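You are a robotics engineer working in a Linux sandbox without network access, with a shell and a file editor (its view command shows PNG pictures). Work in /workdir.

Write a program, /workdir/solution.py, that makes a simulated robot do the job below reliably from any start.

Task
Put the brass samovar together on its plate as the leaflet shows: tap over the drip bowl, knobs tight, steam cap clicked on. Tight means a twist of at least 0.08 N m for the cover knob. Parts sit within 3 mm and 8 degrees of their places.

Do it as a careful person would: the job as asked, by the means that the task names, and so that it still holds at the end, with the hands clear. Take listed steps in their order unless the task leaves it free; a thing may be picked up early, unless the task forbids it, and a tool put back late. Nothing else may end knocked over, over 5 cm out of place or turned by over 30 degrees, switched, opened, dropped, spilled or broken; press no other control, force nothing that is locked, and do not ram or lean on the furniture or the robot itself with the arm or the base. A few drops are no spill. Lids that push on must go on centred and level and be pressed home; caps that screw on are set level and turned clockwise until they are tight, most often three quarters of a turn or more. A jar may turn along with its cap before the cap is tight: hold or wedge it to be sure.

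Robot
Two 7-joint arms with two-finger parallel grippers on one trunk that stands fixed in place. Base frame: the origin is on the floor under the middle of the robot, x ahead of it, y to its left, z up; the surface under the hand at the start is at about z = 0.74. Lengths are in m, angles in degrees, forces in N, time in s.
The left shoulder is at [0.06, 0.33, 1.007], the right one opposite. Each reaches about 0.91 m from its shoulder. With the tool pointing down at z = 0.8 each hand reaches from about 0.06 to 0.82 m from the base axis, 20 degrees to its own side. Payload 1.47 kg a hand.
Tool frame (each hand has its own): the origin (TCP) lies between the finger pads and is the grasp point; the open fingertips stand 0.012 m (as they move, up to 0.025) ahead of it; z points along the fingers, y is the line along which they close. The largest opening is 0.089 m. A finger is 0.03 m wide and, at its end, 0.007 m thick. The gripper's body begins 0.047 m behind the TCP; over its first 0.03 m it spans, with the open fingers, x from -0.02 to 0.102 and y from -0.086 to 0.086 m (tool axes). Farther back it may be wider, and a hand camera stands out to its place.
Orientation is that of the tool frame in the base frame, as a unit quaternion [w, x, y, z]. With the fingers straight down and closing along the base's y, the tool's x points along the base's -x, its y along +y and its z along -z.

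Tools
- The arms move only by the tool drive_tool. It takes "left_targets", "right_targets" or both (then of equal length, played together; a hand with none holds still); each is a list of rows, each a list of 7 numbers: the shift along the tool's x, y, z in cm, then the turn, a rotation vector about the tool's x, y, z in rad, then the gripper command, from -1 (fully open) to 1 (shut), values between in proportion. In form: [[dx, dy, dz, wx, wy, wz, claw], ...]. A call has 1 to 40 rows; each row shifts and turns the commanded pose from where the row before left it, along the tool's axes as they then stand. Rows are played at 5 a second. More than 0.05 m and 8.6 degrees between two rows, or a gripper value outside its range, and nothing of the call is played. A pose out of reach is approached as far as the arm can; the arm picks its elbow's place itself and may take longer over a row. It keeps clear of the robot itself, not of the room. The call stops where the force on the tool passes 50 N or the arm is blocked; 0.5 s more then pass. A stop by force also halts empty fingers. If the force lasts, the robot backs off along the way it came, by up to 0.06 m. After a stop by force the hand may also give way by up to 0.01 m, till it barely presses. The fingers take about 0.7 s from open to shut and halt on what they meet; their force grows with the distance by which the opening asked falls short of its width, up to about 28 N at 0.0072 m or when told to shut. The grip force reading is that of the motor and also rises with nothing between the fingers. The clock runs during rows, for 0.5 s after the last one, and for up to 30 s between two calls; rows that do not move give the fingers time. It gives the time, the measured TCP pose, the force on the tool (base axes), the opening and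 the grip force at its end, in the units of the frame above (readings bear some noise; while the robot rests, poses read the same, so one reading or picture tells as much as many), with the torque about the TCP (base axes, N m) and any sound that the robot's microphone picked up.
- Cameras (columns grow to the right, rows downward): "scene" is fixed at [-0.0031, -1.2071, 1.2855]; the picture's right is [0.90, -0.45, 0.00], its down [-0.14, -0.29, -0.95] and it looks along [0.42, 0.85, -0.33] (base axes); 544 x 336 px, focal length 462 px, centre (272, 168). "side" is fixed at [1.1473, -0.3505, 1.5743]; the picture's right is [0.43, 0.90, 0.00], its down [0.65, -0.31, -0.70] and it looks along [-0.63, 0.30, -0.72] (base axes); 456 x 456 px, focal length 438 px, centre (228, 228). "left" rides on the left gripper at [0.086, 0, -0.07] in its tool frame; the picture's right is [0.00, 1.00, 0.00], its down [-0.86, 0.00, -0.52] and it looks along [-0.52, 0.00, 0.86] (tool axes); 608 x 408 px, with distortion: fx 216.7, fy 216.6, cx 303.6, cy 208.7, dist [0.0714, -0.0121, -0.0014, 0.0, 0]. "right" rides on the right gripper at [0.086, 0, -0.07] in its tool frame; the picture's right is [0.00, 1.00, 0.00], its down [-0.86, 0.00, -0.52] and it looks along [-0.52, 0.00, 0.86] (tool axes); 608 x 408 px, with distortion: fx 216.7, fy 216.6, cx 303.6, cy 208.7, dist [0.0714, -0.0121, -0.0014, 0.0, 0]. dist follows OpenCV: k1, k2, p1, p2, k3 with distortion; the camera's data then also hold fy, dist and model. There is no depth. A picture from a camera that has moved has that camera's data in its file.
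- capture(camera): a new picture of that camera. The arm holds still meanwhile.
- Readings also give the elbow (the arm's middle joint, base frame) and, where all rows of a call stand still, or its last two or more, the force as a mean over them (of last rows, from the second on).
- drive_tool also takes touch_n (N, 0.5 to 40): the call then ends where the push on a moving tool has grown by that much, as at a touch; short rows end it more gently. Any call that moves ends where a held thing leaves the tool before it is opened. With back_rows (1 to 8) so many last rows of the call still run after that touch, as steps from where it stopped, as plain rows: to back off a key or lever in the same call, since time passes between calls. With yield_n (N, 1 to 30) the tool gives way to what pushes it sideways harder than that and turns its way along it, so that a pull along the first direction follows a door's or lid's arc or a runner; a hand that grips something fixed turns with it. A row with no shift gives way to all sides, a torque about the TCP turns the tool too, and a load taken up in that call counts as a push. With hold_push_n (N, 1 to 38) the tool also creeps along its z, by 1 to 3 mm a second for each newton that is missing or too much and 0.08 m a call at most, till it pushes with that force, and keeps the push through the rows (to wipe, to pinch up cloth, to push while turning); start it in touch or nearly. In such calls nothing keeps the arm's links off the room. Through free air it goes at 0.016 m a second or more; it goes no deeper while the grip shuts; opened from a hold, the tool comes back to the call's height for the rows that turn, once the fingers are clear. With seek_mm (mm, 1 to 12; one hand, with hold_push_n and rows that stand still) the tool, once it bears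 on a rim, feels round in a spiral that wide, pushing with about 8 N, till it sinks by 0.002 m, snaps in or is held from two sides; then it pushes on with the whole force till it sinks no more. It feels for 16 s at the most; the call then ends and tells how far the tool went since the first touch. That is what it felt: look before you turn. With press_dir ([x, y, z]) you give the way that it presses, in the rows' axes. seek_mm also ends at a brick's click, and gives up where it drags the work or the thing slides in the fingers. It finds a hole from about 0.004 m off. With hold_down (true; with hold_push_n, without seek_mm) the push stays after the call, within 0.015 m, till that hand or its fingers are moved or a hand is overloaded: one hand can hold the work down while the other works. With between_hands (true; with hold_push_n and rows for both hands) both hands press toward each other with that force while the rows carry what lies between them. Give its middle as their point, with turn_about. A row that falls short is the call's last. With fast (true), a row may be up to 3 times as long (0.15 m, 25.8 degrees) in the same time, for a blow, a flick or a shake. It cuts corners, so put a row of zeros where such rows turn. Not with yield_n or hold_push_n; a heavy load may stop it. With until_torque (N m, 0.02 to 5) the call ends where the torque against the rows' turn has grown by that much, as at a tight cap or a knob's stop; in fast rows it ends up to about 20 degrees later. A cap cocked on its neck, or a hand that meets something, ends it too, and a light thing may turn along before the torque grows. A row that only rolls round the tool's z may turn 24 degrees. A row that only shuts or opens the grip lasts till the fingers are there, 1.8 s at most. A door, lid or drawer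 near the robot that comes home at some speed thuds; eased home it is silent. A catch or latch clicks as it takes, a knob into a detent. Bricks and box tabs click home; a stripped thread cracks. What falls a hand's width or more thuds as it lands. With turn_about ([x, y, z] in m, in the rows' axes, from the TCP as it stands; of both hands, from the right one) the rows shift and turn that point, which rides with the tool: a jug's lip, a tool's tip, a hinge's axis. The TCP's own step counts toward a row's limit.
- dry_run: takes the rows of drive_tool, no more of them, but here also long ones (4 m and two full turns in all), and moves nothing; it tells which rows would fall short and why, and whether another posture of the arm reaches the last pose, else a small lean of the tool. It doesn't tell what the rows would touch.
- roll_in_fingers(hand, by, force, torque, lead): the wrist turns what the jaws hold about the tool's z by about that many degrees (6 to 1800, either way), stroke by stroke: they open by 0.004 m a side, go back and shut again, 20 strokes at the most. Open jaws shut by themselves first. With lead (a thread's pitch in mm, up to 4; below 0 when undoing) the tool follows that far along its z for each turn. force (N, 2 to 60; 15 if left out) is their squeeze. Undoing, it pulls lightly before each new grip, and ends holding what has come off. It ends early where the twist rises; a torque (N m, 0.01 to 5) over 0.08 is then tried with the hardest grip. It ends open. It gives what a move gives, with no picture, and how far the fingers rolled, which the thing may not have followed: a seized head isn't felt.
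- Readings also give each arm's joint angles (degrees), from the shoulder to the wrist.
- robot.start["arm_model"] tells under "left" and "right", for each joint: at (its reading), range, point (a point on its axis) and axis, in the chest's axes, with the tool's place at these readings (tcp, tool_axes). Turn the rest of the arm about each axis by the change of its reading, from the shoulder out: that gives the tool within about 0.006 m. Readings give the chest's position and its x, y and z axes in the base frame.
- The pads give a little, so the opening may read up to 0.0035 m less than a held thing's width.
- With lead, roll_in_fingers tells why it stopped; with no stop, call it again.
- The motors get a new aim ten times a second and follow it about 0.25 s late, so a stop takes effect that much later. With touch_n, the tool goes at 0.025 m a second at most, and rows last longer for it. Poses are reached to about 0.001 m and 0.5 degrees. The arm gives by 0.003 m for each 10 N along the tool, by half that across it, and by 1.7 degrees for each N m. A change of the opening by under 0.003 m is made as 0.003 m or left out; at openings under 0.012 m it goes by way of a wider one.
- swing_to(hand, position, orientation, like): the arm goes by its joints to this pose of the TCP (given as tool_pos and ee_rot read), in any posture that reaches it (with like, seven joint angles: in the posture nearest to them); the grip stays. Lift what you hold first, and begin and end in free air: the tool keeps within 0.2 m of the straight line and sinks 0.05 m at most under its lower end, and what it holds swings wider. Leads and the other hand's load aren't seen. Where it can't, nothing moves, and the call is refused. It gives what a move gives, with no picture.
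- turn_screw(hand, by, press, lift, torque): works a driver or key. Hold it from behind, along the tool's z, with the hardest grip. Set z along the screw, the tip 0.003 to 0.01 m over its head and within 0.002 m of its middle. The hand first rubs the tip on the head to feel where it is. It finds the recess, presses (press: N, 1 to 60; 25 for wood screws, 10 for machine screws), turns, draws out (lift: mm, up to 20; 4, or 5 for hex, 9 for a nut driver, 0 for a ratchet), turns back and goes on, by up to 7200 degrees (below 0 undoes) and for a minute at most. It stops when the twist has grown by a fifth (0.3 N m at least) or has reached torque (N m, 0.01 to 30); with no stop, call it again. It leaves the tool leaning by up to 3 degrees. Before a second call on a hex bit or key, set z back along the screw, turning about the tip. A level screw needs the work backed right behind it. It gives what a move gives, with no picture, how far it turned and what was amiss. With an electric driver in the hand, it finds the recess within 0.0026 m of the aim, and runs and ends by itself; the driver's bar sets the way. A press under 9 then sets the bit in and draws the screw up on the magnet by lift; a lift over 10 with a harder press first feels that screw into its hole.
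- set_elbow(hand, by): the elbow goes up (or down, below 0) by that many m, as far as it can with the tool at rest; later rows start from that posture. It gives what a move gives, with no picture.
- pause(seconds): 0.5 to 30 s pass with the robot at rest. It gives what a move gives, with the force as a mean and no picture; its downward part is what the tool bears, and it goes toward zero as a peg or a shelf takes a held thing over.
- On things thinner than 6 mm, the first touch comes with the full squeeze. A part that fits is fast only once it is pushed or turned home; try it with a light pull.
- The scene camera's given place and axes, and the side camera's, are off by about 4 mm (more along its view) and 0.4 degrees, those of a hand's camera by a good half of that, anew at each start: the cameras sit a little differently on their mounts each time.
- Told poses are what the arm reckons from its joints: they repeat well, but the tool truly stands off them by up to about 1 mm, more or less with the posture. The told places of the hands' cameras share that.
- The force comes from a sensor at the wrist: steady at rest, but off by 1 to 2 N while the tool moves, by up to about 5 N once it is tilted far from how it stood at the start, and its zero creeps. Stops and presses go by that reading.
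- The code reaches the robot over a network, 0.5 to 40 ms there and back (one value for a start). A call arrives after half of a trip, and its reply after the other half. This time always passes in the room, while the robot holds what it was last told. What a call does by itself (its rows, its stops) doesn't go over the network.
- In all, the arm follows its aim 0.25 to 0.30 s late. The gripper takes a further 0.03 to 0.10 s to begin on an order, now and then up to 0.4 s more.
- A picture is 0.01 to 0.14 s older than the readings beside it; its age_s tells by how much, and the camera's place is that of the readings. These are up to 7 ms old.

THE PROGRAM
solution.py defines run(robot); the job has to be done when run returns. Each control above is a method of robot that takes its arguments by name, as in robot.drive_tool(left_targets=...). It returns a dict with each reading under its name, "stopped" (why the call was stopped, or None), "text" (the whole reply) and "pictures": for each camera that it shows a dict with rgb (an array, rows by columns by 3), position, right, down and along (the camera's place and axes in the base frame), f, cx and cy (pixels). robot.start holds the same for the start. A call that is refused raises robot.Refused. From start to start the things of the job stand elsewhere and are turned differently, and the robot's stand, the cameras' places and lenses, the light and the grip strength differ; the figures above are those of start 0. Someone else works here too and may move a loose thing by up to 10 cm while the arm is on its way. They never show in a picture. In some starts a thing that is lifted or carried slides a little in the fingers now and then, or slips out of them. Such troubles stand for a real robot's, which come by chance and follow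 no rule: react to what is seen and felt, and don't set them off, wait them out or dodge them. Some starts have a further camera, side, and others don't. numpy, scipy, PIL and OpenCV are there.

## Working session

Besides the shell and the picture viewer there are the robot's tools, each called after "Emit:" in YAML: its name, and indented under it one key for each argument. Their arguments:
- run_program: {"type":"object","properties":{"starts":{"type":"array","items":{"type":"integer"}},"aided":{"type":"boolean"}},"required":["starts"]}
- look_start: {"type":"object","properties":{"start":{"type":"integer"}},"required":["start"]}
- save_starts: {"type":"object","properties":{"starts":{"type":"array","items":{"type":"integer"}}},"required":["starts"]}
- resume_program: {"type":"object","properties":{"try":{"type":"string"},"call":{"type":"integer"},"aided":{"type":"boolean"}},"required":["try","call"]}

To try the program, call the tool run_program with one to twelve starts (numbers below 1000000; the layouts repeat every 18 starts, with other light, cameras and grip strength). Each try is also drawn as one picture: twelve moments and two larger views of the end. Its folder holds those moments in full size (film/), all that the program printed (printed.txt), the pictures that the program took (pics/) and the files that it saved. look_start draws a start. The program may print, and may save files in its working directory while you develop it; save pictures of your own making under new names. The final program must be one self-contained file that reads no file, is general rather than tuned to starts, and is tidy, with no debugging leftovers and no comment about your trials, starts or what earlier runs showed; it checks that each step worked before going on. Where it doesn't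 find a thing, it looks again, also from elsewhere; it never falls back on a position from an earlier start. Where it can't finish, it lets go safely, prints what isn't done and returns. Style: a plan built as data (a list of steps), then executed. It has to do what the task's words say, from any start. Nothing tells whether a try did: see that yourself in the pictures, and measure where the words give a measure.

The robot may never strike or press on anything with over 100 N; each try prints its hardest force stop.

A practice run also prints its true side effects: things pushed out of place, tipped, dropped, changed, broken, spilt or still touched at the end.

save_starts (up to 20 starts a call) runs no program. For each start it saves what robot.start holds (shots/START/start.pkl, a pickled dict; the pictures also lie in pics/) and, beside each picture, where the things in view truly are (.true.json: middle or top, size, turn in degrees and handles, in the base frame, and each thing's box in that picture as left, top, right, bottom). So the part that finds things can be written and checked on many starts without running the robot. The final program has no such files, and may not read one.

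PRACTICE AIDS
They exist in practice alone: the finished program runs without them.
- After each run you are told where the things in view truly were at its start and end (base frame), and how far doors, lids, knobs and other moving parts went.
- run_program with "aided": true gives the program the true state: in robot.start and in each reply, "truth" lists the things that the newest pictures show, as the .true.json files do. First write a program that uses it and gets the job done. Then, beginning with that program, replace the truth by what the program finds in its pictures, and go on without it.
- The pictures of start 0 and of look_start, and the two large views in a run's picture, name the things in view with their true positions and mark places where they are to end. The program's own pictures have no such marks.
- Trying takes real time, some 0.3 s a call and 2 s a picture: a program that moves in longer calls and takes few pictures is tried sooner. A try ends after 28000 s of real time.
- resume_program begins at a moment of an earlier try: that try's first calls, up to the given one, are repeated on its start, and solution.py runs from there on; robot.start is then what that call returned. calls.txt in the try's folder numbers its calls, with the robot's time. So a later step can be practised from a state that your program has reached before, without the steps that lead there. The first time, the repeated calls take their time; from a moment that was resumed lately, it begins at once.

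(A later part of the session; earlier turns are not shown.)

```bash
cd /workdir; cat src/e_room* src/f_finding*
```

```text
# ---------------------------------------------------------------- keeping clear

FAR = 0.04


class Setback(Exception):
    """A move or a check did not come out as meant."""


class Refusal(Setback):
    """The robot declined a move."""


class Room:
    """The table, the counter on its left, the robot's mast and the things on the table."""

    def __init__(self):
        self.table = 0.74
        self.counter = 0.52
        self.things = []
        self.missing = set()

    @property
    def ceiling(self):
        """How high the things whose places are not known may stand, apart from those that were looked for in vain."""
        heights = [min(2 * t.kind.shape.radius + 0.012, 0.16) for t in self.things if t.at is None and t not in self.missing]
        return self.table + max(heights, default=0)

    def known(self, but=None):
        """The things whose places are known, apart from one and from stand-ins of it."""
        return [t for t in self.things if t.at is not None and (but is None or t.name != but.name)]

    def drop(self, thing):
        """How far a thing is from what would bear it; below 0 where it overlaps that."""
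        skin = apply(thing.at, thing.kind.skin)[None]
        return self.clearance(skin, np.zeros(skin.shape[1]), [thing])[0]

    def floors(self, place, reach):
        """The heights at which something near this place may rest."""
        around = np.array([(x, y, 0) for x in (-1, 1) for y in (-1, 1)]) * (reach + 0.01) + (*place[:2], self.table + 0.008)
        on_board = self.clearance(around[:, None], np.zeros(1)) < 0
        return sorted({self.table + 0.012 * on for on in on_board})

    def clearance(self, middles, radii, skip=(), floor=None):
        """For each set of balls (sets, balls, 3), its least distance from anything known, up to FAR."""
        x, y, z = np.moveaxis(middles, -1, 0)
        fixed = np.minimum.reduce([z - (floor or self.table), np.hypot(x, y) - 0.05, np.maximum(self.counter - y, abs(z - 1.04) - 0.22)])
        skipped = {thing.name for thing in skip if thing}
        least = np.minimum((fixed - radii).min(1), FAR)
        low, high = (np.stack([pick(axis, 1) for axis in (x, y, z)], 1) for pick in (np.min, np.max))
        for thing in self.things:
            if thing.at is None or thing.name in skipped:
                continue
            shape = thing.kind.shape
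            half = (shape.high - shape.low) / 2
            reach = abs(thing.at[:3, :3]) @ half + FAR + radii.max()
            rows = np.flatnonzero(np.all((high > thing.middle - reach) & (low < thing.middle + reach), 1))
            if len(rows):
                local = apply(inverse(thing.at), middles[rows])
                i, j = np.nonzero(np.maximum.reduce(list((abs(local - shape.middle) - half).T)).T < FAR + radii)
                np.minimum.at(least, rows[i], shape.distance(local[i, j]) - radii[j])
        return least

    def hand_room(self, tools, gap, skip=()):
        """The hand's clearance at these poses; its fingers may come nearer to things than the rest of it."""
        hand, fingers = hand_balls(round(gap, 3)), 2 * len(FINGER)
        least = np.zeros(len(tools))
        for first in range(0, len(tools), 300):
            middles = apply_each(tools[first:first + 300], hand[:, :3])
            least[first:first + 300] = np.minimum(self.clearance(middles[:, :fingers], hand[:fingers, 3], skip),
                                                  self.clearance(middles[:, fingers:], hand[fingers:, 3], skip) / 3)
        return least


def ball_clearance(middles, radii, others):
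    """For each set of balls, its least distance from the other balls (rows of x, y, z, radius), up to FAR."""
    least = np.full(len(middles), FAR)
    centres = middles.mean(1)
    spans = np.sqrt(np.einsum('nkj->nk', (middles - centres[:, None]) ** 2).max(1)) + radii.max()
    near = cdist(centres, others[:, :3]) - others[:, 3] < spans[:, None] + FAR
    for row in np.flatnonzero(near.any(1)):
        balls = others[near[row]]
        least[row] = min(((cdist(middles[row], balls[:, :3]) - balls[:, 3]).min(1) - radii).min(), FAR)
    return least
# ---------------------------------------------------------------- fitting and finding things in pictures

def edge_spacing(thing, view):
    return max(2 * view.pixel_size(thing.middle), thing.kind.shape.radius / 45)


def seen_edges(thing, view, others, which=slice(None)):
    """The thing's edges that this view shows: points and directions in the base frame."""
    points, ways = thing.kind.shape.edges(apply(inverse(thing.at), view.eye[:3, 3]), edge_spacing(thing, view), which)
    points, ways = apply(thing.at, points), ways @ thing.at[:3, :3].T
    keep = np.linalg.norm(np.cross(ways, unit(points - view.eye[:3, 3])), axis=1) > 0.3
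    keep[keep] = view.sees(points[keep], [t for t in others if t.name != thing.name])
    return points[keep], ways[keep]


def fit(beliefs, views, others=(), reaches=(6, 4, 3, 2), expected=None):
    """Move the things (the keys of beliefs) so that their edges meet those in the views.
    expected: the pose about which the first one's belief is spread, if not its present one."""
    things = list(beliefs)
    others = [*things, *[t for t in others if t not in beliefs]]
    first_view, first_depth = 6 * len(things), 6 * len(things) + 3 * len(views)
    depths = [np.linalg.norm(t.middle - v.eye[:3, 3]) * 0.0002 / t.kind.shape.radius for t in things for v in views]
    prior = 3 * np.linalg.inv(block_diag(*beliefs.values(), np.eye(3 * len(views)) * 0.0006 ** 2, np.diag(depths) ** 2))
    drift = np.zeros(len(prior))
    if expected is not None:
        first = things[0]
        drift[:6] = *first.middle - apply(expected, first.kind.shape.middle), *rotation_vector(first.at @ inverse(expected))
    for reach in reaches:
        rows = []
        for (i, thing), (j, view) in product(enumerate(things), enumerate(views)):
            points, ways = seen_edges(thing, view, others)
            if len(points) < 4:
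                continue
            ray, depth = unit(thing.middle - view.eye[:3, 3]), first_depth + i * len(views) + j
            own = slice(first_view + 3 * j, first_view + 3 * j + 3)
            pixels, normals, slopes = view.edge_frames(points + drift[own] + ray * drift[depth], ways)
            block = np.zeros((len(points), len(prior)))
            block[:, 6 * i:6 * i + 6] = np.c_[slopes, np.cross(points - thing.middle, slopes)]
            block[:, own], block[:, depth] = slopes, slopes @ ray
            rows.append((block, *view.edge_peaks(pixels, normals, reach)))
        if not rows:
            return
        change = solve_edges(*map(np.concatenate, zip(*rows)), prior, drift, reach / 2)[0]
        drift += change
        for i, thing in enumerate(things):
            thing.at = shift(change[6 * i:6 * i + 3]) @ spin(change[6 * i + 3:6 * i + 6], thing.middle) @ thing.at


def evidence(thing, views, others=(), which=slice(None)):
    """How much of the thing's edges the views bear out, and how much of them they should show (in metres)."""
    back, borne, due = inverse(thing.at), 0, 0
    for view in views:
        points, ways = seen_edges(thing, view, others, which)
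        weights = thing.kind.shape.boldness(apply(back, points), ways @ thing.at[:3, :3], apply(back, view.eye[:3, 3]))
        weights *= edge_spacing(thing, view)
        borne, due = borne + view.agreement(*view.normals(points, ways), 0) @ weights, due + weights.sum()
    return borne, due


def likeness(thing, views, others=()):
    """How well the views bear the thing out where it is taken to be: about 0.6 if it is there, 0.1 if not."""
    borne, due = evidence(thing, views, others)
    return borne / max(due, thing.kind.shape.radius * np.clip(4 * len(views), 4, 12))


def borne_out(thing, views, others):
    """The share of the thing's edges that the views bear out, with the benefit of the doubt where they show little."""
    borne, due = evidence(thing, views, others)
    return (borne + 0.3 * thing.kind.shape.radius) / (due + 0.6 * thing.kind.shape.radius)


def spin_about_axis(thing, views, others, scope=180, riders=()):
    """Turn a thing with a round body, with those that ride on it, to where all else of them shows best.
    Within a small scope, a turn is made only as far as the views clearly call for it."""
    group = [(part, part.at, slice(thing.kind.body * (part is thing), None)) for part in (thing, *riders)]
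    axis, place, step = thing.at[:3, 2], thing.at[:3, 3], 4 if scope == 180 else 1

    def gain(angle):
        for part, at, _ in group:
            part.at = turn(axis, angle, place) @ at
        borne, due = np.sum([evidence(part, views, others, which) for part, _, which in group], 0)
        return borne - due * (0.15 + 0.1 * abs(angle) / scope * (step == 1))

    best = max(range(-scope, scope + 1, step), key=gain)
    gain(max(best + step * np.linspace(-0.5, 0.5, 5), key=gain))


def track(thing, spread, views, others):
    """Find a thing again that may have moved by about this much; its likeness."""
    rng, expected = np.random.default_rng(2), thing.at
    draws = rng.normal(0, 1, (1500, 6)) * rng.uniform(0.2, 1.8, (1500, 1))
    moves = draws @ np.linalg.cholesky(spread).T
    poses = np.tile(np.eye(4), (len(moves), 1, 1))
    poses[:, :3, :3] = Rotation.from_rotvec(moves[:, 3:]).as_matrix()
    poses[:, :3, 3] = moves[:, :3] + thing.middle - poses[:, :3, :3] @ thing.middle
    scores = np.zeros(len(moves))
    for view in views:
        points, ways = seen_edges(thing, view, others)
        some = slice(None, None, len(points) // 120 + 1)
        pixels = view.project(apply_each(poses, points[some]))
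        scores += view.agreement(pixels, view.normals(points[some], ways[some])[1], 2).sum(1)
    found = distinct(list(zip(scores, poses @ expected)), thing.kind, 3, 0.004)
    trials = [Thing(thing.name, thing.kind, at) for at in (expected, *[at for _, at in found])]
    for trial in trials:
        fit({trial: spread}, views, others, (6, 4, 2), expected)
    thing.at = max(trials, key=lambda trial: likeness(trial, views, others) + 0.03 * (trial is trials[0])).at
    if thing.kind.body:
        spin_about_axis(thing, views, others, 12)
    return likeness(thing, views, others)


def best_views(views, point, count, others=()):
    """The nearest views that show this point."""
    showing = [v for v in views if v.sees(point + 0.008 * np.r_[np.eye(3), -np.eye(3)], others).mean() > 0.6]
    return sorted(showing, key=lambda v: v.pixel_size(point) * (2 - unit(point - v.eye[:3, 3]) @ v.eye[:3, 2]))[:count]


def scan(kind, views, spot, floors, reach, step=None, rests=None):
    """Poses of a thing near a spot, on these floors and in each of its rests, by how well its outline shows."""
    rests, step = kind.rests if rests is None else rests, step or max(0.002, kind.shape.radius / 12)
    lifts = -apply_each(rests, kind.skin - kind.shape.middle)[..., 2].min(1)
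    line = np.arange(-round(reach / step), round(reach / step) + 1) * step
    offsets = np.array([(x, y, z - floors[0]) for x in line for y in line for z in floors if np.hypot(x, y) < reach + step / 2])
    middles = np.c_[np.tile(spot[:2], (len(rests), 1)), floors[0] + lifts]
    total, count = np.zeros((len(rests), len(offsets))), np.full((len(rests), len(offsets)), 25.0)
    for view in views:
        centre = middles.mean(0)
        blur = int(np.clip(round(0.6 * step / view.pixel_size(centre)), 1, 4))
        moves = (view.project(centre + offsets) - view.project(centre)).astype(np.float32)
        numbers = np.argmax(np.einsum('nji,nj->ni', rests[:, :3, :3], view.eye[:3, 3] - middles) @ COMPASS.T, 1)
        for k, number in enumerate(numbers):
            points, ways = kind.outline(number)
            R = rests[k, :3, :3]
            pixels, normals = view.normals((points - kind.shape.middle) @ R.T + middles[k], ways @ R.T)
            shown = view.shows(pixels)
            total[k] += view.agreement(pixels[shown].astype(np.float32) + moves[:, None], normals[shown], blur).sum(1)
            count[k] += shown.sum()
    scores = total / count
    best = scores.argmax(1)
    return sorted(((scores[k, b], shift(middles[k] + offsets[b]) @ rests[k] @ shift(-kind.shape.middle))
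                   for k, b in enumerate(best)), key=lambda found: -found[0])


def coverage(thing, views, others=()):
    """How well the thing's silhouette coincides with what shows its colours nearby, from 0 to 1."""
    shape, back = thing.kind.shape, inverse(thing.at)
    grid = np.array([(a, b, 0) for a in range(-12, 13) for b in range(-12, 13) if a * a + b * b < 150]) * shape.radius / 8
    others = [t for t in others if t.kind.cue != 'wood']
    both, either, whole = 0, 0, [20]
    for view in views:
        eye = view.eye[:3, 3]
        points = apply(align(Z, thing.middle - eye), grid) + thing.middle
        points += unit(points - eye) * shape.radius
        inside, seen = shape.hides(apply(back, points), apply(back, eye)), view.sees(points, others)
        whole.append(inside.sum())
        points, inside = points[seen], inside[seen]
        colours = {solid.colour for solid in shape.solids}
        tint = np.max([sample(view.tint(colour), view.project(points)) for colour in colours], 0) / 100
        both, either = both + tint[inside].sum(), either + inside.sum() + tint[~inside].sum()
    return both / max(either, max(whole) * np.clip(0.7 * len(views), 1, 2.5))


def cue_maps(kind, views, points, others):
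    """At each of these places (..., 3), how much of the kind's cue the views agree to see, apart from known things."""
    total, weight = np.zeros(points.shape[:-1]), np.full(points.shape[:-1], 5.0)
    for view in views:
        cue, free = view.tint(kind.cue) / np.float32(100), view.free.copy()
        if kind.shape.radius < 0.055:
            cue = (0.4 + 0.6 * cue) * view.bustle / 100
        for thing in others:
            for solid in thing.kind.shape.solids[thing.kind.cue == 'wood':]:
                fill_hull(free, view.project(apply(thing.at, solid.corners)), 4)
        pixels = view.project(points)
        share = sample(free, pixels) * np.linalg.norm(points - view.eye[:3, 3], axis=-1) ** -3
        total, weight = total + share * np.sqrt(sample(cue, pixels) + 0.01), weight + share
    return (total / weight) ** 2


def spots(kind, views, low, high, others, count):
    """The likeliest places for a thing of this kind between two corners."""
    step = max(0.002, kind.shape.radius / 10)
    own = np.concatenate([solid.corners for solid in kind.shape.solids if solid.colour == kind.cue])
    heights = {round(apply(rest, own)[:, 2].mean() - apply(rest, kind.skin)[:, 2].min(), 2) for rest in kind.rests}
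    axes = np.arange(low[0], high[0], step), np.arange(low[1], high[1], step), np.array([*heights]) + (low[2] + high[2]) / 2
    points = np.stack(np.meshgrid(*axes, indexing='ij'), -1)
    seen, size = cue_maps(kind, views, points, others), np.ptp(own, axis=0)[:2].mean() / step / 3.5 * np.array([1, 1, 0])
    strength = (ndimage.gaussian_filter(seen, size) - 0.5 * ndimage.gaussian_filter(seen, 2.5 * size)).max(2)
    found, places = [], points[:, :, 0]
    while len(found) < count and strength.max() > 0.04:
        found.append(places[np.unravel_index(strength.argmax(), strength.shape)])
        strength[np.linalg.norm(places - found[-1], axis=2) < max(0.013, 0.8 * kind.shape.radius)] = 0
    return found


def squared_up(thing):
    """The thing's pose set exactly upright or on its side where it nearly is, and whether that was so."""
    axis = thing.at[:3, 2]
    if axis[2] > 0.995:
        return align(axis, Z, thing.middle) @ thing.at, True
    if abs(axis[2]) < 0.1 and not thing.kind.turns:
        return align(axis, axis * (1, 1, 0), thing.middle) @ thing.at, True
    return thing.at, False


def refine(thing, views, room):
    """Fit a loose thing to the views, at first freely and then as it rests on what is below it."""
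    others = room.known(thing)
    fit({thing: belief(0.01, 15)}, views, others)
    thing.at, square = squared_up(thing)
    drop = room.drop(thing)
    resting = abs(drop) < 0.004 + 0.1 * thing.kind.shape.radius
    ray = unit(thing.middle - views[0].eye[:3, 3]) if len(views) == 1 else -Z
    thing.at = shift(ray / max(-ray[2], 0.4) * drop * resting) @ thing.at
    fit({thing: belief((0.003, 0.003, 0.0003 if resting else 0.003), (0.5, 0.5, 5) if square and resting else 4)},
        views, others, (3, 2, 2))


def merit(thing, views, room, close=False):
    """How sure it is that a loose thing lies just there: over 0.5 if so. In close views its edges may be enough."""
    others = room.known(thing)
    edges, misfit = likeness(thing, views, others), max(abs(room.drop(thing)) - 0.003, 0)
    return max(0.7 * edges + 0.5 * coverage(thing, views, others), close * (edges - 0.05)) - min(30 * misfit, 0.3)


def distinct(found, kind, count, apart=None):
    """The best few of these pairs of score and pose that differ from each other."""
    reach = kind.shape.radius
    marks = kind.shape.middle + reach * np.array([Z, -Z, X * (kind.turns == 1)])
    chosen = []
    for score, at in sorted(found, key=lambda pair: -pair[0]):
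        if all(np.linalg.norm(apply(at - other, marks), axis=1).max() > (apart or 0.7 * reach) for _, other in chosen):
            chosen.append((score, at))
        if len(chosen) == count:
            break
    return chosen


def identify(thing, views, places, room, reach):
    """The merit of the best pose for a loose thing near one of these places, and that pose."""
    kind, others, found = thing.kind.core, room.known(thing), []
    for place in places:
        found += distinct(scan(kind, best_views(views, place, 4, others), place, room.floors(place, reach), reach), kind, 5)
    trials = [(score, Thing(thing.name, kind, at)) for score, at in distinct(found, kind, 14)]
    found = [(score + merit(trial, best_views(views, trial.middle, 3), room) / 2, trial.at) for score, trial in trials]
    trials = [Thing(thing.name, kind, at) for _, at in distinct(found, kind, 3 if kind.shape.radius > 0.033 else 5)]
    merits = []
    for trial in trials:
        refine(trial, best_views(views, trial.middle, 5, others), room)
        merits.append(merit(trial, best_views(views, trial.middle, 5), room))
    best = Thing(thing.name, thing.kind, trials[np.argmax(merits)].at)
    if thing.kind.body:
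        seeing = best_views(views, best.middle, 5, others)
        spin_about_axis(best, seeing[:3], others)
        refine(best, seeing, room)
    return max(merits), best.at


def search(thing, views, room, low, high):
    """The best pose for a loose thing between two corners, and its merit."""
    radius = thing.kind.core.shape.radius
    places = spots(thing.kind.core, views, low, high, room.known(thing), 5 if radius > 0.055 else 18)
    return identify(thing, views, places, room, max(0.012, 0.8 * radius)) if places else (0, None)


def search_fixture(thing, views, low, high, yaws, others=()):
    """Find a thing that stands upright at a known height between two corners; its likeness."""
    kind, found = thing.kind, []
    rests = np.array([turn(Z, yaw) for yaw in yaws])
    for x, y in product(*[np.arange(a + 0.025, b + 0.025, 0.05) for a, b in zip(low[:2], high[:2])]):
        found += scan(kind, views, np.array([x, y]), [low[2]], 0.036, 0.006, rests)[:1]
    trials = [Thing(thing.name, kind, at) for _, at in sorted(found, key=lambda pair: -pair[0])[:4]]
    for trial in trials:
        fit({trial: belief((0.01, 0.01, 0.0003), (0.05, 0.05, 4))}, views, others, (8, 6, 4, 3, 2))
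    thing.at = max(trials, key=lambda trial: likeness(trial, views, others)).at
    return likeness(thing, views, others)
```

```bash
cd /workdir; cat src/b_parts* src/d_views*
```

```text
# ---------------------------------------------------------------- the parts (millimetres)
# Each stands on its origin as it does in the finished samovar, whose tap points along -x.

FLAT_IN_YZ = pose(np.array([[0, 0, 1], [1, 0, 0], [0, 1, 0.0]]))
FLAT_IN_XZ = pose(np.array([[1, 0, 0], [0, 0, -1], [0, 1, 0.0]]))


def mirrored(half):
    return half + [(a, -b) for a, b in half[::-1]]


def rods(colour, radius, corners):
    return [rod(colour, radius, a, b) for a, b in zip(corners, corners[1:])]


def side_socket(frame):
    walls = [((-11.5, 11.5), (68.3, 71)), ((-11.5, 11.5), (59, 62.7)),
             ((-11.5, -9.3), (62.7, 68.3)), ((9.3, 11.5), (62.7, 68.3))]
    return [box('brass', xs, ys, (85.4, 106), frame) for xs, ys in walls]


PLATE = Shape(
    Solid('steel', mirrored([(69.6, 14.5), (59.2, 42), (40.2, 63.5), (17, 76.3), (-10.9, 80.9), (-39.3, 76.4),
                             (-130.1, 50.8), (-144.5, 42.9), (-158.7, 26.9), (-165.4, 9.5)]), (0, 3.6)),
    rod('steel', 49.4, (0, 0, 3.6), (0, 0, 7.7), 46.4), rod('steel', 26.3, (-110, 0, 3.6), (-110, 0, 7.7), 22.5))
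FOOT = Shape(Solid('brass', [(0, 0), (45, 0), (45, 7.6), (33, 13), (24, 19.7), (24, 36), (27, 50), (21.9, 50),
                             (20.6, 48.4), (20.6, 37), (0, 37)]))
BOWL = Shape(Solid('brass', [(0, 0), (21.4, 0), (21.4, 5), (19, 8), (36, 20), (36, 34), (32.8, 34), (32.8, 22.3),
                             (19, 7), (0, 7)]))
TANK = Shape(
    Solid('brass', [(0, 0), (20, 0), (20, 12), (27, 12), (44, 23), (54.3, 35.4), (59.8, 54.8), (59.8, 125), (57, 125),
                    (57, 55), (51.5, 36.5), (38, 22), (24, 22), (24, 33.5), (21.9, 33.5), (20.7, 32), (20.7, 22), (0, 22)]),
    *side_socket(turn(Z, 0)), *side_socket(turn(Z, 180)),
    rod('brass', 5.8, (-56, 0, 44.7), (-80, 0, 44.7)), rod('brass', 9.4, (-89, 0, 35.7), (-89, 0, 57.7), 6.6),
    *rods('brass', 3.9, [(-98, 0, 45.2), (-109.4, 0, 42.7), (-112.3, 0, 28.3)]))
HANDLE = Shape(
    Solid('brass', [(-1.7, 0), (1.7, 0), (1.7, 21.6), (16, 21.8), (16, 25.4), (-1.7, 25.4)], (-7.7, 7.7), FLAT_IN_XZ),
    Solid('black', [(0, -25), (4.4, -25), (6.6, -22.9), (6.6, 22.9), (4.4, 25), (0, 25)], None, placed(20.7, 0, 26.6, Y)))
LEVER = Shape(
    Solid('brass', [(0, 0), (4.6, 0), (4.6, 18.2), (8, 18.2), (8, 21.3), (0, 21.3)]),
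    Solid('brass', [(3, 20.5), (14.5, 33), (11, 44), (0, 50), (-11, 44), (-14.5, 33), (-3, 20.5)], (-2.7, 2.7), FLAT_IN_YZ))
TUBE = Shape(Solid('copper', [(16.6, 0), (18.3, 0), (19.8, 1.5), (19.8, 138.5), (18.3, 140), (16.6, 140)]))
COVER = Shape(
    Solid('brass', [(20.4, 7.5), (52, 5), (52, 0), (56.3, 0), (56.3, 5), (61, 5), (61, 8), (24.7, 10.5), (24.7, 23),
                    (20.4, 23)]),
    rod('steel', 2.4, (0, 46.5, 9), (0, 46.5, 20.3)), rod('steel', 2.4, (0, -46.5, 9), (0, -46.5, 20.3)),
    rod('brass', 4.9, (-43.3, 0, 9), (-43.3, 0, 17.1)))
CAP = Shape(Solid('steel', [(0, 9), (5.3, 9), (5.3, 1.5), (6.3, 0), (8.5, 0), (8.5, 16), (2.9, 21), (0, 21)]))
KNOB = Shape(Solid('black', [(0, 12), (3.3, 12), (3.3, 0), (6.3, 0), (6.3, 12.2), (10.5, 15.9), (10.5, 25.8),
                             (6.8, 30), (0, 30)]))
CROWN = Shape(Solid('brass', [(20.5, 0), (24, 0), (24, 11.4), (30, 23.2), (30, 36), (27.7, 36), (26.5, 34.5),
                              (26.5, 26), (16.8, 26), (16.8, 12), (20.5, 12)]))
POT = Shape(
    Solid('white', [(0, 0), (25.5, 0), (25.5, 6), (31.4, 13), (37, 20), (40, 27), (41, 34), (40.6, 40), (38.6, 45.5),
                    (33.4, 52), (25.6, 58.5), (19.9, 58.5), (34, 45), (37, 34), (32, 20), (22, 9), (0, 9)]),
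    rod('blue', 25.6, (0, 0, 58.5), (0, 0, 68), 19.9), rod('blue', 41.3, (0, 0, 31), (0, 0, 37), 39),
    *rods('white', 5, [(0, 39, 28.2), (0, 53.7, 36.5), (0, 62.1, 59.1)]),
    *rods('white', 4, [(0, -34, 50), (0, -56, 52), (0, -64, 42), (0, -57, 31), (0, -39, 25)]))
LID = Shape(Solid('white', [(0, 0), (19, 0), (19, 7), (24, 7), (24, 10), (7, 16.1), (0, 16.1)]),
            Solid('blue', [(0, 16.1), (6.1, 16.1), (7.4, 27.8), (3.9, 31), (0, 31)]))
BOARD = Shape(box('wood', (-170, 170), (-440, 440), (-12, 0)),
              box('wood', (-13, 13), (384, 394), (0, 19)), box('wood', (-13, 13), (-394, -384), (0, 19)),
              rod('wood', 16.5, (100, 380, 0), (100, 380, 15)), rod('wood', 11, (-100, 380, 0), (-100, 380, 17)),
              rod('wood', 26, (85, 217, 0), (85, 217, 9), 21))
LEAFLET = Shape(Solid('white', [(-96, 0), (96, 0), (56, 265)], (-210, 210), FLAT_IN_XZ))
PAD = Shape(box('black', (-15, 15), (0, 7.3), (-12, 0)), box('black', (-15.5, 15.5), (0, 13), (-45, -11)),
            box('black', (-10, 10), (1, 24), (-70, -45)))


@dataclass(eq=False)
class Kind:
    """A sort of thing. cue: the colour that gives it away; turns: how many alike ways it has about its z (0: any);
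    tilts: the leans about its y in which it may lie; body: so many of its first solids are round about z."""
    name: str
    shape: Shape
    cue: str
    turns: int
    tilts: tuple = (0,)
    body: int = 0

    @cached_property
    def core(self):
        """The same without what sticks out from its round body."""
        if not self.body:
            return self
        return Kind(self.name, Shape(*self.shape.solids[:self.body]), self.cue, 0, self.tilts)

    @cached_property
    def skin(self):
        return self.shape.skin(max(0.004, self.shape.radius / 7))[0]

    @cached_property
    def rests(self):
        """The orientations in which to look for it."""
        found = []
        for tilt in self.tilts:
            period = 360 if tilt % 180 else 360 // (self.turns or 360)
            found += [turn(Z, yaw) @ turn(Y, tilt) for yaw in range(0, period, 15)]
        return np.array(found)

    @cached_property
    def symmetries(self):
        return np.array([turn(Z, angle) for angle in range(0, 360, 360 // (self.turns or 24))])

    @cache
    def outline(self, number):
        """Forty-eight of its edge points and their directions, as seen from this one of the COMPASS directions."""
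        eye = self.shape.middle + COMPASS[number] * (0.25 + self.shape.radius)
        points, ways = self.shape.edges(eye, self.shape.radius / 14)
        length = np.linalg.norm(np.cross(ways, COMPASS[number]), axis=1) * self.shape.boldness(points, ways, eye)
        chosen = np.searchsorted(np.cumsum(length), (np.arange(48) + 0.5) / 48 * length.sum())
        return points[chosen], ways[chosen]


def spread_directions(count):
    height = 1 - (2 * np.arange(count) + 1) / count
    angle = np.arange(count) * np.pi * (3 - np.sqrt(5))
    width = np.sqrt(1 - height ** 2)
    return np.stack([width * np.cos(angle), width * np.sin(angle), height], 1)


COMPASS = spread_directions(200)


@dataclass(eq=False)
class Thing:
    """at: its pose, or None while that is not known; last: the pose that it had before it was lost."""
    name: str
    kind: Kind
    at: np.ndarray = None
    last: np.ndarray = None

    @property
    def middle(self):
        return apply(self.at, self.kind.shape.middle)

    def marks(self, below=np.inf):
        """Some thirty points spread over it, up to this height in its own frame."""
        skin = self.kind.skin[self.kind.skin[:, 2] < below]
        return apply(self.at, skin[::len(skin) // 30 + 1])

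    def lose(self):
        if self.at is not None:
            self.last, self.at = self.at, None


KINDS = {kind.name: kind for kind in (
    Kind('board', BOARD, 'wood', 1),
    Kind('leaflet', LEAFLET, 'white', 1),
    Kind('pad', PAD, 'black', 1),
    Kind('plate', PLATE, 'steel', 1),
    Kind('foot', FOOT, 'brass', 0, (0, 113, 180)),
    Kind('bowl', BOWL, 'brass', 0, (0, 30, 180)),
    Kind('tank', TANK, 'brass', 1, (0, 43, 90), 1),
    Kind('handle', HANDLE, 'black', 1, (0, 22, 43, 63, 90, 120, 145, 160, 200, 270, 325)),
    Kind('lever', LEVER, 'brass', 2, (0, 85)),
    Kind('tube', TUBE, 'copper', 0, (0, 90)),
    Kind('cover', COVER, 'brass', 1, (0, 160), 1),
    Kind('cap', CAP, 'steel', 0, (0, 90, 130)),
    Kind('knob', KNOB, 'black', 0, (0, 70, 90, 130, 180)),
    Kind('crown', CROWN, 'brass', 0, (0, 29, 80, 180)),
    Kind('pot', POT, 'blue', 1, (0, 45, 100), 3),
    Kind('lid', LID, 'blue', 0, (0, 25, 130)))}
# ---------------------------------------------------------------- pictures

def sample(image, pixels):
    """Bilinear values of an image at pixel positions (..., 2)."""
    flat = (pixels.reshape(-1, 2) - 0.5).astype(np.float32)
    flat = np.concatenate([flat, np.zeros((1024 - len(flat) % 1024, 2), np.float32)]).reshape(-1, 1024, 2)
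    values = cv2.remap(image, flat, None, cv2.INTER_LINEAR, borderMode=cv2.BORDER_REPLICATE)
    return values.reshape(-1, *image.shape[2:])[:pixels.size // 2].reshape(*pixels.shape[:-1], *image.shape[2:])


def fill_hull(mask, pixels, margin):
    hull = cv2.convexHull(pixels.astype(np.int32))
    cv2.fillConvexPoly(mask, hull, 0)
    cv2.polylines(mask, [hull], True, 0, margin)


def in_sight(eye, points, things, balls):
    """Which points neither these things nor these balls (rows of x, y, z, radius) hide from eye."""
    rays, ranges = unit(points - eye), np.linalg.norm(points - eye, axis=1)
    middles = balls[:, :3] - eye
    along = np.clip(rays @ middles.T, 0, ranges[:, None])
    seen = np.all(np.sum(middles ** 2, 1) - 2 * along * (rays @ middles.T) + along ** 2 > balls[:, 3] ** 2, 1)
    for thing in things:
        along = np.clip(rays @ (thing.middle - eye), 0, ranges)
        near = seen & (np.linalg.norm(eye + rays * along[:, None] - thing.middle, axis=1) < thing.kind.shape.radius)
        if near.any():
            back = inverse(thing.at)
            seen[near] = ~thing.kind.shape.hides(apply(back, points[near]), apply(back, eye))
    return seen


def ramp(value, start, end):
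    return np.clip((value - start) / (end - start), 0, 1)


@dataclass
class Camera:
    """What is learnt about a hand's camera: where it sits in the tool frame, and how it shows the board's wood."""
    mount: np.ndarray
    wood: tuple = (210, 180, 150)


class View:
    """A picture with its camera's pose and lens. free masks what the camera's own hand leaves to be seen;
    fingers and balls stand for the other arm."""

    def __init__(self, picture, camera, tool):
        self.rgb = np.ascontiguousarray(picture['rgb'][..., :3])
        self.focal = np.array([picture['f'], picture.get('fy', picture['f'])])
        self.centre = np.array([picture['cx'], picture['cy']])
        self.lens = picture.get('dist', np.zeros(5))
        self.camera, self.tool, self.eye = camera, tool, tool @ camera.mount
        self.free = np.zeros(self.rgb.shape[:2], np.uint8)
        self.free[3:-3, 3:-3] = 1
        self.fingers, self.balls = [], np.zeros((0, 4))
        self.grains, self.tints = {}, {}

    def tint(self, colour):
        """How much each pixel looks like this colour, from 0 to 100. Steel is whatever stands out in grey."""
        if colour not in self.tints:
            smooth = cv2.GaussianBlur(self.rgb, (0, 0), 0.8)
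            tones = np.log((smooth + np.float32(12)) / (np.float32(self.camera.wood) + 12))
            warm, yellow, light = tones[..., 0] - tones[..., 1], tones[..., 1] - tones[..., 2], tones.mean(2)
            around = cv2.resize(cv2.medianBlur(smooth[::4, ::4], 21), self.free.shape[::-1])
            odd = np.log((smooth + np.float32(12)) / (around + np.float32(12)))
            share = {
                'brass': lambda: np.maximum(ramp(yellow, 0.3, 0.7), ramp(odd.mean(2), 0.05, 0.15) * ramp(yellow, -0.1, 0)),
                'copper': lambda: ramp(warm - 0.12 * yellow, 0.25, 0.4),
                'black': lambda: ramp(odd.mean(2), -0.25, -0.7) * ramp(yellow, 0.9, 0.5),
                'blue': lambda: ramp(yellow, -0.22, -0.38),
                'white': lambda: ramp(yellow, -0.03, -0.1) * ramp(warm - 0.2 * light, -0.19, -0.14) * ramp(light, -0.6, -0.3),
                'steel': lambda: ramp(abs(odd).max(2), 0.1, 0.25) * ramp(yellow, 0.2, 0.05) * ramp(light, -1, -0.6)}[colour]()
            self.tints[colour] = np.uint8(100 * share)
        return self.tints[colour]

    def project(self, points):
        p = (points - self.eye[:3, 3]) @ self.eye[:3, :3]
        depth = np.maximum(p[..., 2], 1e-4)
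        x, y = p[..., 0] / depth, p[..., 1] / depth
        k1, k2, p1, p2, k3 = self.lens
        r2 = np.minimum(x * x + y * y, 3.5)
        gain = 1 + r2 * (k1 + r2 * (k2 + r2 * k3))
        u = x * gain + 2 * p1 * x * y + p2 * (r2 + 2 * x * x)
        v = y * gain + 2 * p2 * x * y + p1 * (r2 + 2 * y * y)
        return np.clip(np.stack([u, v], -1) * self.focal + self.centre, -3000, 3000)

    def shows(self, pixels):
        rows, columns = self.free.shape
        return self.free[np.clip(pixels[..., 1], 0, rows - 1).astype(int),
                         np.clip(pixels[..., 0], 0, columns - 1).astype(int)] > 0

    def sees(self, points, things=()):
        """Which points lie in the picture and are not hidden by the arms or by these things."""
        seen = self.shows(self.project(points))
        seen[seen] = in_sight(self.eye[:3, 3], points[seen], (*self.fingers, *things), self.balls)
        return seen

    def grain(self, blur):
        """The strength and doubled angle of the edges at each pixel, as two numbers of up to 100."""
        if blur not in self.grains:
            smooth = cv2.GaussianBlur(self.rgb.astype(np.float32), (0, 0), 0.7 + 0.3 * blur)
            level = cv2.GaussianBlur(smooth.mean(2), (0, 0), 2) + 30
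            across, down = (cv2.Sobel(smooth, -1, k, 1 - k) / (8 * level[..., None]) for k in (1, 0))
            tensor = np.dstack([(across ** 2 - down ** 2).sum(2), (2 * across * down).sum(2)])
            tensor /= np.linalg.norm(tensor, axis=2, keepdims=True) + (0.06 / (1 + 0.3 * blur)) ** 2
            if blur:
                tensor = cv2.GaussianBlur(tensor, (0, 0), 0.7 * blur)
            self.grains[blur] = np.round(100 * tensor).astype(np.int8).reshape(-1, 2).T.copy()
        return self.grains[blur]

    @cached_property
    def bustle(self):
        """How thickly edges lie about each pixel, from 0 to 100."""
        strength = np.hypot(*self.grain(0).astype(np.float32)).reshape(self.free.shape)
        return np.uint8(100 * ramp(cv2.GaussianBlur(strength, (0, 0), 2), 10, 40))

    def agreement(self, pixels, normals, blur):
        """How well the picture's edges at these pixels run across these normals, from -1 to 1."""
        columns = self.free.shape[1]
        index = pixels[..., 1].astype(np.int32) * columns + pixels[..., 0].astype(np.int32)
        upright, slanted = (plane.take(index, mode='clip') for plane in self.grain(blur))
        a, b = normals.T.astype(np.float32)
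        return upright * ((a * a - b * b) / 100) + slanted * (a * b / 50)

    def normals(self, points, ways):
        pixels = self.project(points)
        return pixels, unit(self.project(points + ways * 1e-4) - pixels)[..., ::-1] * [1, -1]

    def pixel_size(self, point):
        return np.linalg.norm(point - self.eye[:3, 3]) / self.focal[0]

    def edge_frames(self, points, ways):
        """Pixels, normals in the picture, and how far each edge moves along its normal per metre."""
        pixels = self.project(points)
        slopes = (self.project(points[:, None] + np.eye(3) * 1e-4) - pixels[:, None]) / 1e-4
        normals = unit(np.einsum('nk,nkj->nj', ways, slopes))[:, ::-1] * [1, -1]
        return pixels, normals, np.einsum('nkj,nj->nk', slopes, normals)

    def edge_peaks(self, pixels, normals, reach):
        """Along each normal, the four strongest steps in colour: their offsets and strengths (0 to 1)."""
        offsets = np.arange(-reach - 1.5, reach + 1.6, 0.5)
        across = normals[:, ::-1] * [1, -1]
        grid = pixels[:, None] + normals[:, None] * offsets[:, None]
        profile = sum(sample(self.rgb, grid + across[:, None] * k).astype(np.float32) for k in (-1, 0, 1)) / 3
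        step = np.linalg.norm(profile[:, 3:] - profile[:, :-3], axis=2)
        level = (profile[:, 3:] + profile[:, :-3]).mean(2) / 2 + 40
        left, mid, right = step[:, :-2], step[:, 1:-1], step[:, 2:]
        contrast = np.where((mid > left) & (mid >= right), mid / level[:, 1:-1], 0)
        place = offsets[1:-4] + 0.75 + 0.25 * (left - right) / np.minimum(left - 2 * mid + right, -1e-3)
        best = np.argsort(-contrast, 1)[:, :4]
        contrast = np.take_along_axis(contrast, best, 1) ** 2
        return np.where(contrast > 0, np.take_along_axis(place, best, 1), 0), contrast / (contrast + 0.15 ** 2)


def mask_hand(view, gap):
    """Mask the fingers, links and palm of the hand that carries the camera."""
    links = hand_balls(gap)[2 * len(FINGER):][:5]
    for side in (view.tool, view.tool @ turn(Z, 180)):
        for solid in PAD.solids:
            fill_hull(view.free, view.project(apply(side @ shift(0, gap / 2, fingertip(gap)), solid.corners)), 4)
        fill_hull(view.free, view.project(apply(side, (links[:, None, :3] + 0.017 * COMPASS[::8]).reshape(-1, 3))), 4)
    view.free[372:] = 0


def belief(place=0.02, angle=20.0, axes=np.eye(3), lever=(0, 0, 0)):
    """The spread of a pose (m and degrees, along these axes) as a covariance; lever leads from the pivot to its middle."""
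    spread, carry = np.zeros((6, 6)), np.eye(6)
    spread[:3, :3] = axes * np.square(place) @ axes.T
    spread[3:, 3:] = axes * np.square(np.radians(angle)) @ axes.T
    carry[:3, 3:] = np.cross(np.eye(3), lever).T
    return carry @ spread @ carry.T


def solve_edges(slopes, offsets, strengths, prior, drift, blur):
    """Robust least squares: the change that moves model edges onto the steps found near them."""
    change = np.zeros(slopes.shape[1])
    for width in (blur, blur, blur * 0.7, blur * 0.5, blur * 0.5):
        miss = offsets - (slopes @ change)[:, None]
        weights = strengths * np.exp(-0.5 * (miss / width) ** 2)
        weights /= np.maximum(weights.sum(1, keepdims=True), 1)
        normal = (slopes.T * weights.sum(1)) @ slopes
        change += np.linalg.solve(normal + prior, slopes.T @ (weights * miss).sum(1) - prior @ (drift + change))
    miss = offsets - (slopes @ change)[:, None]
    return change, (strengths * np.exp(-0.5 * (miss / 0.8) ** 2)).max(1), normal


MOUNT = pose(np.array([[0, -0.85595, -0.51706], [1, 0, 0], [0, -0.51706, 0.85595]]), (0.0855, 0, -0.07))

# The outline of an open finger as its hand's camera sees it: from, to (mm; y counts from the pad), samples.
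FINGER_OUTLINE = [((12, 0, 11.56), (-11, 0, 11.56), 12), ((-14.54, 0, 7), (-14.54, 0, -25), 24),
                  ((15, 2, 11.2), (15, 5, 11.2), 6), ((15, 7.31, 9), (15, 7.31, -3), 12),
                  ((15, 8.3, -8), (15, 8.3, -24), 16)]


def calibrate_mount(pictures):
    """Where a hand's camera truly sits in the tool frame, from the open fingers in its pictures."""
    lines = [(np.linspace(a, b, n) * MM + Y * OPEN / 2) * [1, side, 1] for a, b, n in FINGER_OUTLINE for side in (-1, 1)]
    points = np.concatenate(lines)
    ways = np.concatenate([np.tile(unit(line[-1] - line[0]), (len(line), 1)) for line in lines])
    views = [View(picture, Camera(MOUNT), np.eye(4)) for picture in pictures]
    prior = np.linalg.inv(belief((0.0012, 0.0012, 0.003), 0.15, MOUNT[:3, :3])) * 0.3 * len(views)

    def settle(offset):
        drift = np.r_[MOUNT[:3, :3] @ offset * MM, 0, 0, 0]
        for reach, blur in ((7, 4), (5, 3), (4, 2), (3, 1.5), (3, 1), (3, 1)):
            rows = []
            for view in views:
                view.eye = shift(drift[:3]) @ spin(drift[3:], MOUNT[:3, 3]) @ MOUNT
                pixels, normals, slopes = view.edge_frames(points, ways)
                offsets, strengths = view.edge_peaks(pixels, normals, reach)
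                rows.append((-np.c_[slopes, np.cross(points - view.eye[:3, 3], slopes)], offsets, strengths ** 3))
            change, support, _ = solve_edges(*map(np.concatenate, zip(*rows)), prior, drift, blur)
            drift += change
        return support.mean(), shift(drift[:3]) @ spin(drift[3:], MOUNT[:3, 3]) @ MOUNT

    return max(map(settle, product((-2, 0, 2), (-1.5, 1.5), (-4.5, 0, 4.5))), key=lambda found: found[0])[1]
```

```bash
cd /workdir; cat src/g_arm*
```

```text
# ---------------------------------------------------------------- moving one arm

JOINT_EFFORT = np.array([2, 2, 2, 2, 2, 2, 1]) / 400


class Link:
    """The robot and its latest readings."""

    def __init__(self, robot):
        self.robot = robot
        self.readings = robot.start
        self.sounds = []

    def call(self, control, **arguments):
        try:
            self.readings = getattr(self.robot, control)(**arguments)
        except self.robot.Refused as refusal:
            raise Refusal(f'{control} was refused: {refusal}') from None
        self.sounds.append(self.readings.get('heard') or '')
        return self.readings


class Arm:
    """One arm with its hand and camera, and the thing that it holds (load)."""

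    def __init__(self, link, room, side):
        self.link, self.room, self.side = link, room, side
        start = link.readings
        self.chain = Chain(start['arm_model'][side], pose(np.transpose(start['chest axes']), start['chest position']))
        self.shoulder = self.chain.points[1]
        self.outward = np.sign(self.shoulder[1])
        self.other = None
        self.rng = np.random.default_rng(1)
        self.claw = -1.0
        self.load = self.in_hand = self.held_at = None
        self.camera = Camera(MOUNT)
        self.aim, self.trail = self.tool, []
        self.rest = min(self.chain.solve((shift(0.28, 0.36 * self.outward, 1.14) @ turn(X, 180))[None], 8)[0], key=self.chain.strain)

    def reading(self, name):
        return np.array(self.link.readings[f'{self.side}_{name}'], float)

    @property
    def tool(self):
        return pose(Rotation.from_quat(self.reading('ee_rot'), scalar_first=True).as_matrix(), self.reading('tool_pos'))

    @property
    def joints(self):
        return self.reading('joint angles')

    @property
    def gap(self):
        return round(float(self.reading('finger_gap')), 3)

    # ---- what it takes up room with

    def hand_and_load(self):
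        hand = hand_balls(self.gap)
        if self.load is None:
            return hand
        skin = apply(self.in_hand, self.load.kind.skin)
        return np.r_[hand, np.c_[skin, np.zeros(len(skin))]]

    def body(self, joints=None):
        """All its balls in the base frame."""
        tools, limbs = self.chain.limbs((self.joints if joints is None else joints)[None])
        hand = self.hand_and_load()
        return np.r_[self.column(), np.c_[limbs[0], Chain.LIMB_RADII], np.c_[apply(tools[0], hand[:, :3]), hand[:, 3]]]

    def column(self):
        return np.array([(*self.shoulder - Z * drop, 0.08) for drop in (0.08, 0.16, 0.24)])

    def limb_clearance(self, joints, others, skip=()):
        """How far the arm's links keep from the room, and they and the hand's bulk from the robot itself."""
        tools, limbs = self.chain.limbs(joints)
        hand = apply_each(tools, HAND_BULK[:, :3])
        own = np.linalg.norm(hand[:, :, None] - limbs[:, None, :10], axis=-1) - HAND_BULK[:, 3:] - Chain.LIMB_RADII[:10]
        middles, radii = np.concatenate([limbs, hand], 1), np.r_[Chain.LIMB_RADII, HAND_BULK[:, 3]]
        return np.minimum.reduce([self.room.clearance(limbs[:, 3:], radii[3:13], [self.load, *skip]), own.min((1, 2)),
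                                  ball_clearance(middles[:, 9:], radii[9:], self.column()),
                                  ball_clearance(limbs, radii[:13], others)])

    def clearance(self, joints):
        """The least distance of the whole arm and its load from the room, itself and the other arm."""
        hand, others = self.hand_and_load(), self.other.body()
        middles = apply_each(self.chain.forward(joints)[0], hand[:, :3])
        return np.minimum.reduce([self.limb_clearance(joints, others), ball_clearance(middles, hand[:, 3], others),
                                  self.room.clearance(middles, hand[:, 3], [self.load], self.room.ceiling)])

    # ---- long moves, by the joints

    def waypoints(self, ends, count):
        """Postures that a way between two postures may lead over: mostly higher and nearer to the shoulder."""
        tools = self.chain.forward(ends)[0]
        home, back = unit((self.shoulder - tools[:, :3, 3]) * (1, 1, 0)), -tools[:, :3, 2]
        raised, rng = [], self.rng
        for start, bend in ((Z, home), (back, Z), (unit(Y * self.outward + Z), home)):
            joints = ends
            for length in (0.04, 0.09, 0.15, 0.22, 0.3):
                targets = tools.copy()
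                targets[:, :3, 3] += length * (start + 2 * length * bend)
                joints, good = self.chain.follow(joints, targets)
                raised += list(joints[good])
        raised += [end - np.eye(7)[1] * back for end in ends for back in (15, 35)]
        mixed = ends[0] + rng.uniform(0, 1, (count, 1)) * (ends[1] - ends[0])
        mixed += rng.uniform(0, 0.7, (count, 1)) * (Chain.EASY - mixed) * (0, 1, 1, 1, 1, 1, 0)
        mixed += rng.normal(0, 14, (count, 7)) - np.eye(7)[1] * rng.uniform(0, 40, (count, 1))
        found = np.clip(np.r_[raised + self.trail[-6:] * (count < 20), mixed], self.chain.low + 10, self.chain.high - 10)
        return found[self.clearance(found) > 0.025]

    def stretch(self, a, b):
        """Postures on the straight way from a to b, close enough for nothing to slip between them."""
        return np.linspace(a, b, int(abs(b - a) @ (0.7, 0.7, 0.5, 0.5, 0.3, 0.3, 0.15) / 1.1) + 3)

    def route(self, goal, counts):
        """The corners of a free way to the goal posture, or None."""
        nodes = np.array([self.joints, goal])
        wanted = self.clearance(nodes)
        wanted = np.minimum(wanted - 0.3 * abs(wanted), 0.022)
        tilts = self.load_tilts(nodes)
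        free = {}

        def passable(i, j):
            if (i, j) not in free:
                way = self.stretch(nodes[i], nodes[j])
                tips = self.chain.forward(way)[0]
                need = np.minimum(0.022, (wanted + 0.1 * distance(tips[:, None], ends)).min(1))
                free[i, j] = self.load_tilts(way).max() < tilts.max() + 25 and all(
                    np.all(self.clearance(way[part]) > need[part] - 1e-3) for part in (slice(1, None, 4), slice(None)))
            return free[i, j]

        ends = self.chain.forward(nodes)[0]
        for count in counts:
            if count:
                nodes = np.r_[nodes, self.waypoints(nodes[:2], count)]
            lengths = cdist(nodes, nodes, 'euclidean', w=(2, 2, 1, 1, 0.5, 0.5, 0.25)) + 40
            for _ in range(4 * count + 1):
                tolls = 6 * np.bincount([end for leg, good in free.items() if not good for end in leg], minlength=len(nodes))
                costs = lengths + tolls + tolls[:, None]
                for leg, good in free.items():
                    costs[leg] = lengths[leg] * good
                before = dijkstra(costs, indices=0, return_predecessors=True)[1]
                if before[1] < 0:
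                    break
                way = [1]
                while way[0]:
                    way.insert(0, before[way[0]])
                if all(passable(i, j) for i, j in zip(way, way[1:])):
                    return nodes[way[1:]]
        return None

    def load_tilts(self, joints):
        """How far a big load leans in these postures."""
        if self.load is None or self.load.kind.shape.radius < 0.045:
            return np.zeros(len(joints))
        return np.degrees(np.arccos(np.clip((self.chain.forward(joints)[0] @ self.in_hand)[:, 2, 2], -1, 1)))

    def swing(self, goal, splits=3):
        """Go straight in joint space, in legs that bend and sag little and that the robot accepts."""
        if abs(goal - self.joints).max() < 1:
            return
        way = np.linspace(self.joints, goal, 21)
        tools = self.chain.forward(way)[0]
        places = tools[:, :3, 3]
        bend = np.linalg.norm(places - np.linspace(places[0], places[-1], 21), axis=1).max()
        reply = None
        if not splits or bend < 0.15 and places[:, 2].min() > places[[0, -1], 2].min() - 0.035:
            orientation = Rotation.from_matrix(tools[-1, :3, :3]).as_quat(scalar_first=True)
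            with suppress(Refusal):
                reply = self.link.call('swing_to', hand=self.side, position=places[-1].tolist(),
                                       orientation=orientation.tolist(), like=goal.tolist())
        if reply is None:
            if not splits:
                raise Refusal(f'the {self.side} arm would not swing that way')
            self.swing(way[10], splits - 1)
            self.swing(goal, splits - 1)
            return
        self.aim = self.tool if reply['stopped'] else tools[-1]
        self.carry()
        if reply['stopped']:
            raise Setback(f"the {self.side} arm was stopped: {reply['stopped']}")

    def reach_any(self, joints, costs, margin=0.025):
        """Travel to the cheapest of these postures that keeps clear and has a free way to it; its number, or None."""
        order = np.argsort(costs + self.chain.strain(joints) + self.effort(joints))
        failed = []
        for batch in np.array_split(order, len(order) // 60 + 1):
            for number in batch[self.clearance(joints[batch]) > margin] if len(batch) else ():
                if any(abs(joints[number] - other).max() < 25 for other in failed):
                    continue
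                corners = self.route(joints[number], (0, 12, 40) if len(joints) > 5 else (0, 12, 30, 60, 90))
                if corners is not None:
                    with suppress(Refusal):
                        for corner in corners:
                            self.trail.append(self.joints)
                            self.swing(corner)
                        return number
                failed.append(joints[number])
                if len(failed) == 6:
                    return None
        return None

    def retire(self):
        return abs(self.joints - self.rest).max() < 2 or self.reach_any(self.rest[None], np.zeros(1), 0.01) is not None

    def effort(self, joints):
        return abs(joints - self.joints) @ JOINT_EFFORT

    # ---- short moves, along straight lines

    def drive(self, poses, **options):
        """Lead the tool through these poses; why it was stopped, if it was."""
        for first in range(0, len(poses), 40):
            rows, aim = [], self.aim
            for target in poses[first:first + 40]:
                # Rows count to a tenth of a millimetre; what one leaves over goes into the next.
                step = inverse(aim) @ target
                move, twist = step[:3, 3].round(4), rotation_vector(step).round(4)
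                rows.append(np.r_[100 * move, twist, self.claw].tolist())
                aim = aim @ shift(move) @ spin(twist)
            stopped = self.link.call('drive_tool', **{f'{self.side}_targets': rows}, **options)['stopped']
            self.aim = self.tool if stopped else aim
            self.carry()
            if stopped:
                return stopped
        return None

    def line(self, start, end, step):
        return between(start, end, int(max(distance(start, end) / step, angle_between(start, end) / 6)) + 1)

    def glide(self, target, step=0.015, **options):
        return self.drive(self.line(self.aim, target, step), **options)

    def move(self, target, step=0.015):
        """Glide to a target through what should be free air."""
        if self.glide(target, step) or distance(self.tool, target) > 0.004:
            self.aim = self.tool
            raise Setback(f'the {self.side} hand did not get where it was sent')

    def support(self):
        """The upward force on the hand at rest."""
        self.link.call('pause', seconds=0.5)
        return self.reading('wrist_force')[2]

    def wriggle_down(self):
        """Go a step down with a small circling motion."""
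        circle = np.array([(0.7, 0, -0.3), (0, 0.7, -0.6), (-0.7, 0, -0.9), (0, -0.7, -1.2), (0, 0, -1.5)]) * MM
        return self.drive([shift(offset) @ self.aim for offset in circle])

    def unload(self):
        """Stop pressing down."""
        self.glide(shift(Z * (self.tool - self.aim)[2, 3]) @ self.aim)

    def postures(self, tools):
        """The postures in which the arm would pass through these tool poses, as far as it can."""
        joints, found = self.joints[None], []
        for tool in tools:
            joints, good = self.chain.follow(joints, tool[None], least_agility=0.016)
            if not good[0]:
                break
            found.append(joints[0])
        return np.reshape(found, (-1, 7))

    def set_gap(self, gap):
        """Drive the fingers to this opening; 0 grips."""
        self.claw = float(np.clip(1 - 2 * gap / OPEN, -1, 1))
        self.drive(self.aim[None])

    def grip(self, width):
        """Shut the fingers on something this wide."""
        before = self.gap
        self.set_gap(0)
        if abs(self.gap + 0.0005 - width) > min(0.004, width * 0.7):
            self.set_gap(before)
            raise Setback(f'the {self.side} fingers did not meet what they were to hold')

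    def carry(self):
        """Keep track of the load, and of its loss."""
        thing = self.load
        if thing is not None:
            thing.at = self.tool @ self.in_hand
            if self.gap < max(self.held_at - 0.012, self.held_at / 3):
                self.load = None
                thing.lose()
                raise Setback(f'the {thing.name} slipped out of the fingers')

    # ---- its camera

    def picture(self):
        return self.link.robot.capture(camera=self.side)['pictures'][self.side]

    def fingers(self):
        pad = shift(0, self.gap / 2, fingertip(self.gap))
        return [Thing('finger', KINDS['pad'], self.tool @ turn(Z, angle) @ pad) for angle in (0, 180)]

    def bulk(self):
        """Its balls without those of the fingers and the load."""
        body = self.body()
        return body[body[:, 3] > 0.005]

    def view(self, picture=None):
        view = View(picture or self.picture(), self.camera, self.tool)
        mask_hand(view, self.gap)
        view.fingers, view.balls = self.other.fingers(), self.other.bulk()
        return view

    def aimed(self, eye, target, up):
        """The tool pose that puts the camera at eye, with target a little above the picture's middle."""
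        along = unit(np.subtract(target, eye))
        return frame(-np.asarray(up), along, eye) @ turn(X, -15) @ inverse(self.camera.mount)

    def look_at(self, points, reach, elevations, unlike=(), through=()):
        """A view of these points from about this far, from another side than the eyes in unlike; None if there is none."""
        middle = points.mean(0)
        things = [t for t in self.room.known() if t not in through] + self.other.fingers()
        bulk, targets, costs = self.other.bulk(), [], []
        for elevation, azimuth in product(elevations, range(0, 360, 20)):
            way = apply(turn(Z, azimuth) @ turn(Y, -elevation), X)
            shown = in_sight(middle + reach * way, points, things, bulk).mean()
            alike = max([abs(way @ unit(eye[:3, 3] - middle)) for eye in unlike], default=0)
            if shown > 0.25 and alike < 0.88:
                for roll, farther in product(range(0, 360, 60), (1, 1.35, 1.8)):
                    targets.append(self.aimed(middle + farther * reach * way, middle, apply(turn(way, roll), Z)))
                    costs.append(10 * (1 - shown) + 6 * alike ** 2 + 4 * (farther - 1) + abs(elevation - elevations[0]) / 25)
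        best = np.argsort(costs)[:700]
        if not len(best):
            return None
        joints, which = self.chain.solve(np.array(targets)[best], 2)
        return self.view() if self.reach_any(joints, np.array(costs)[best][which]) is not None else None
```

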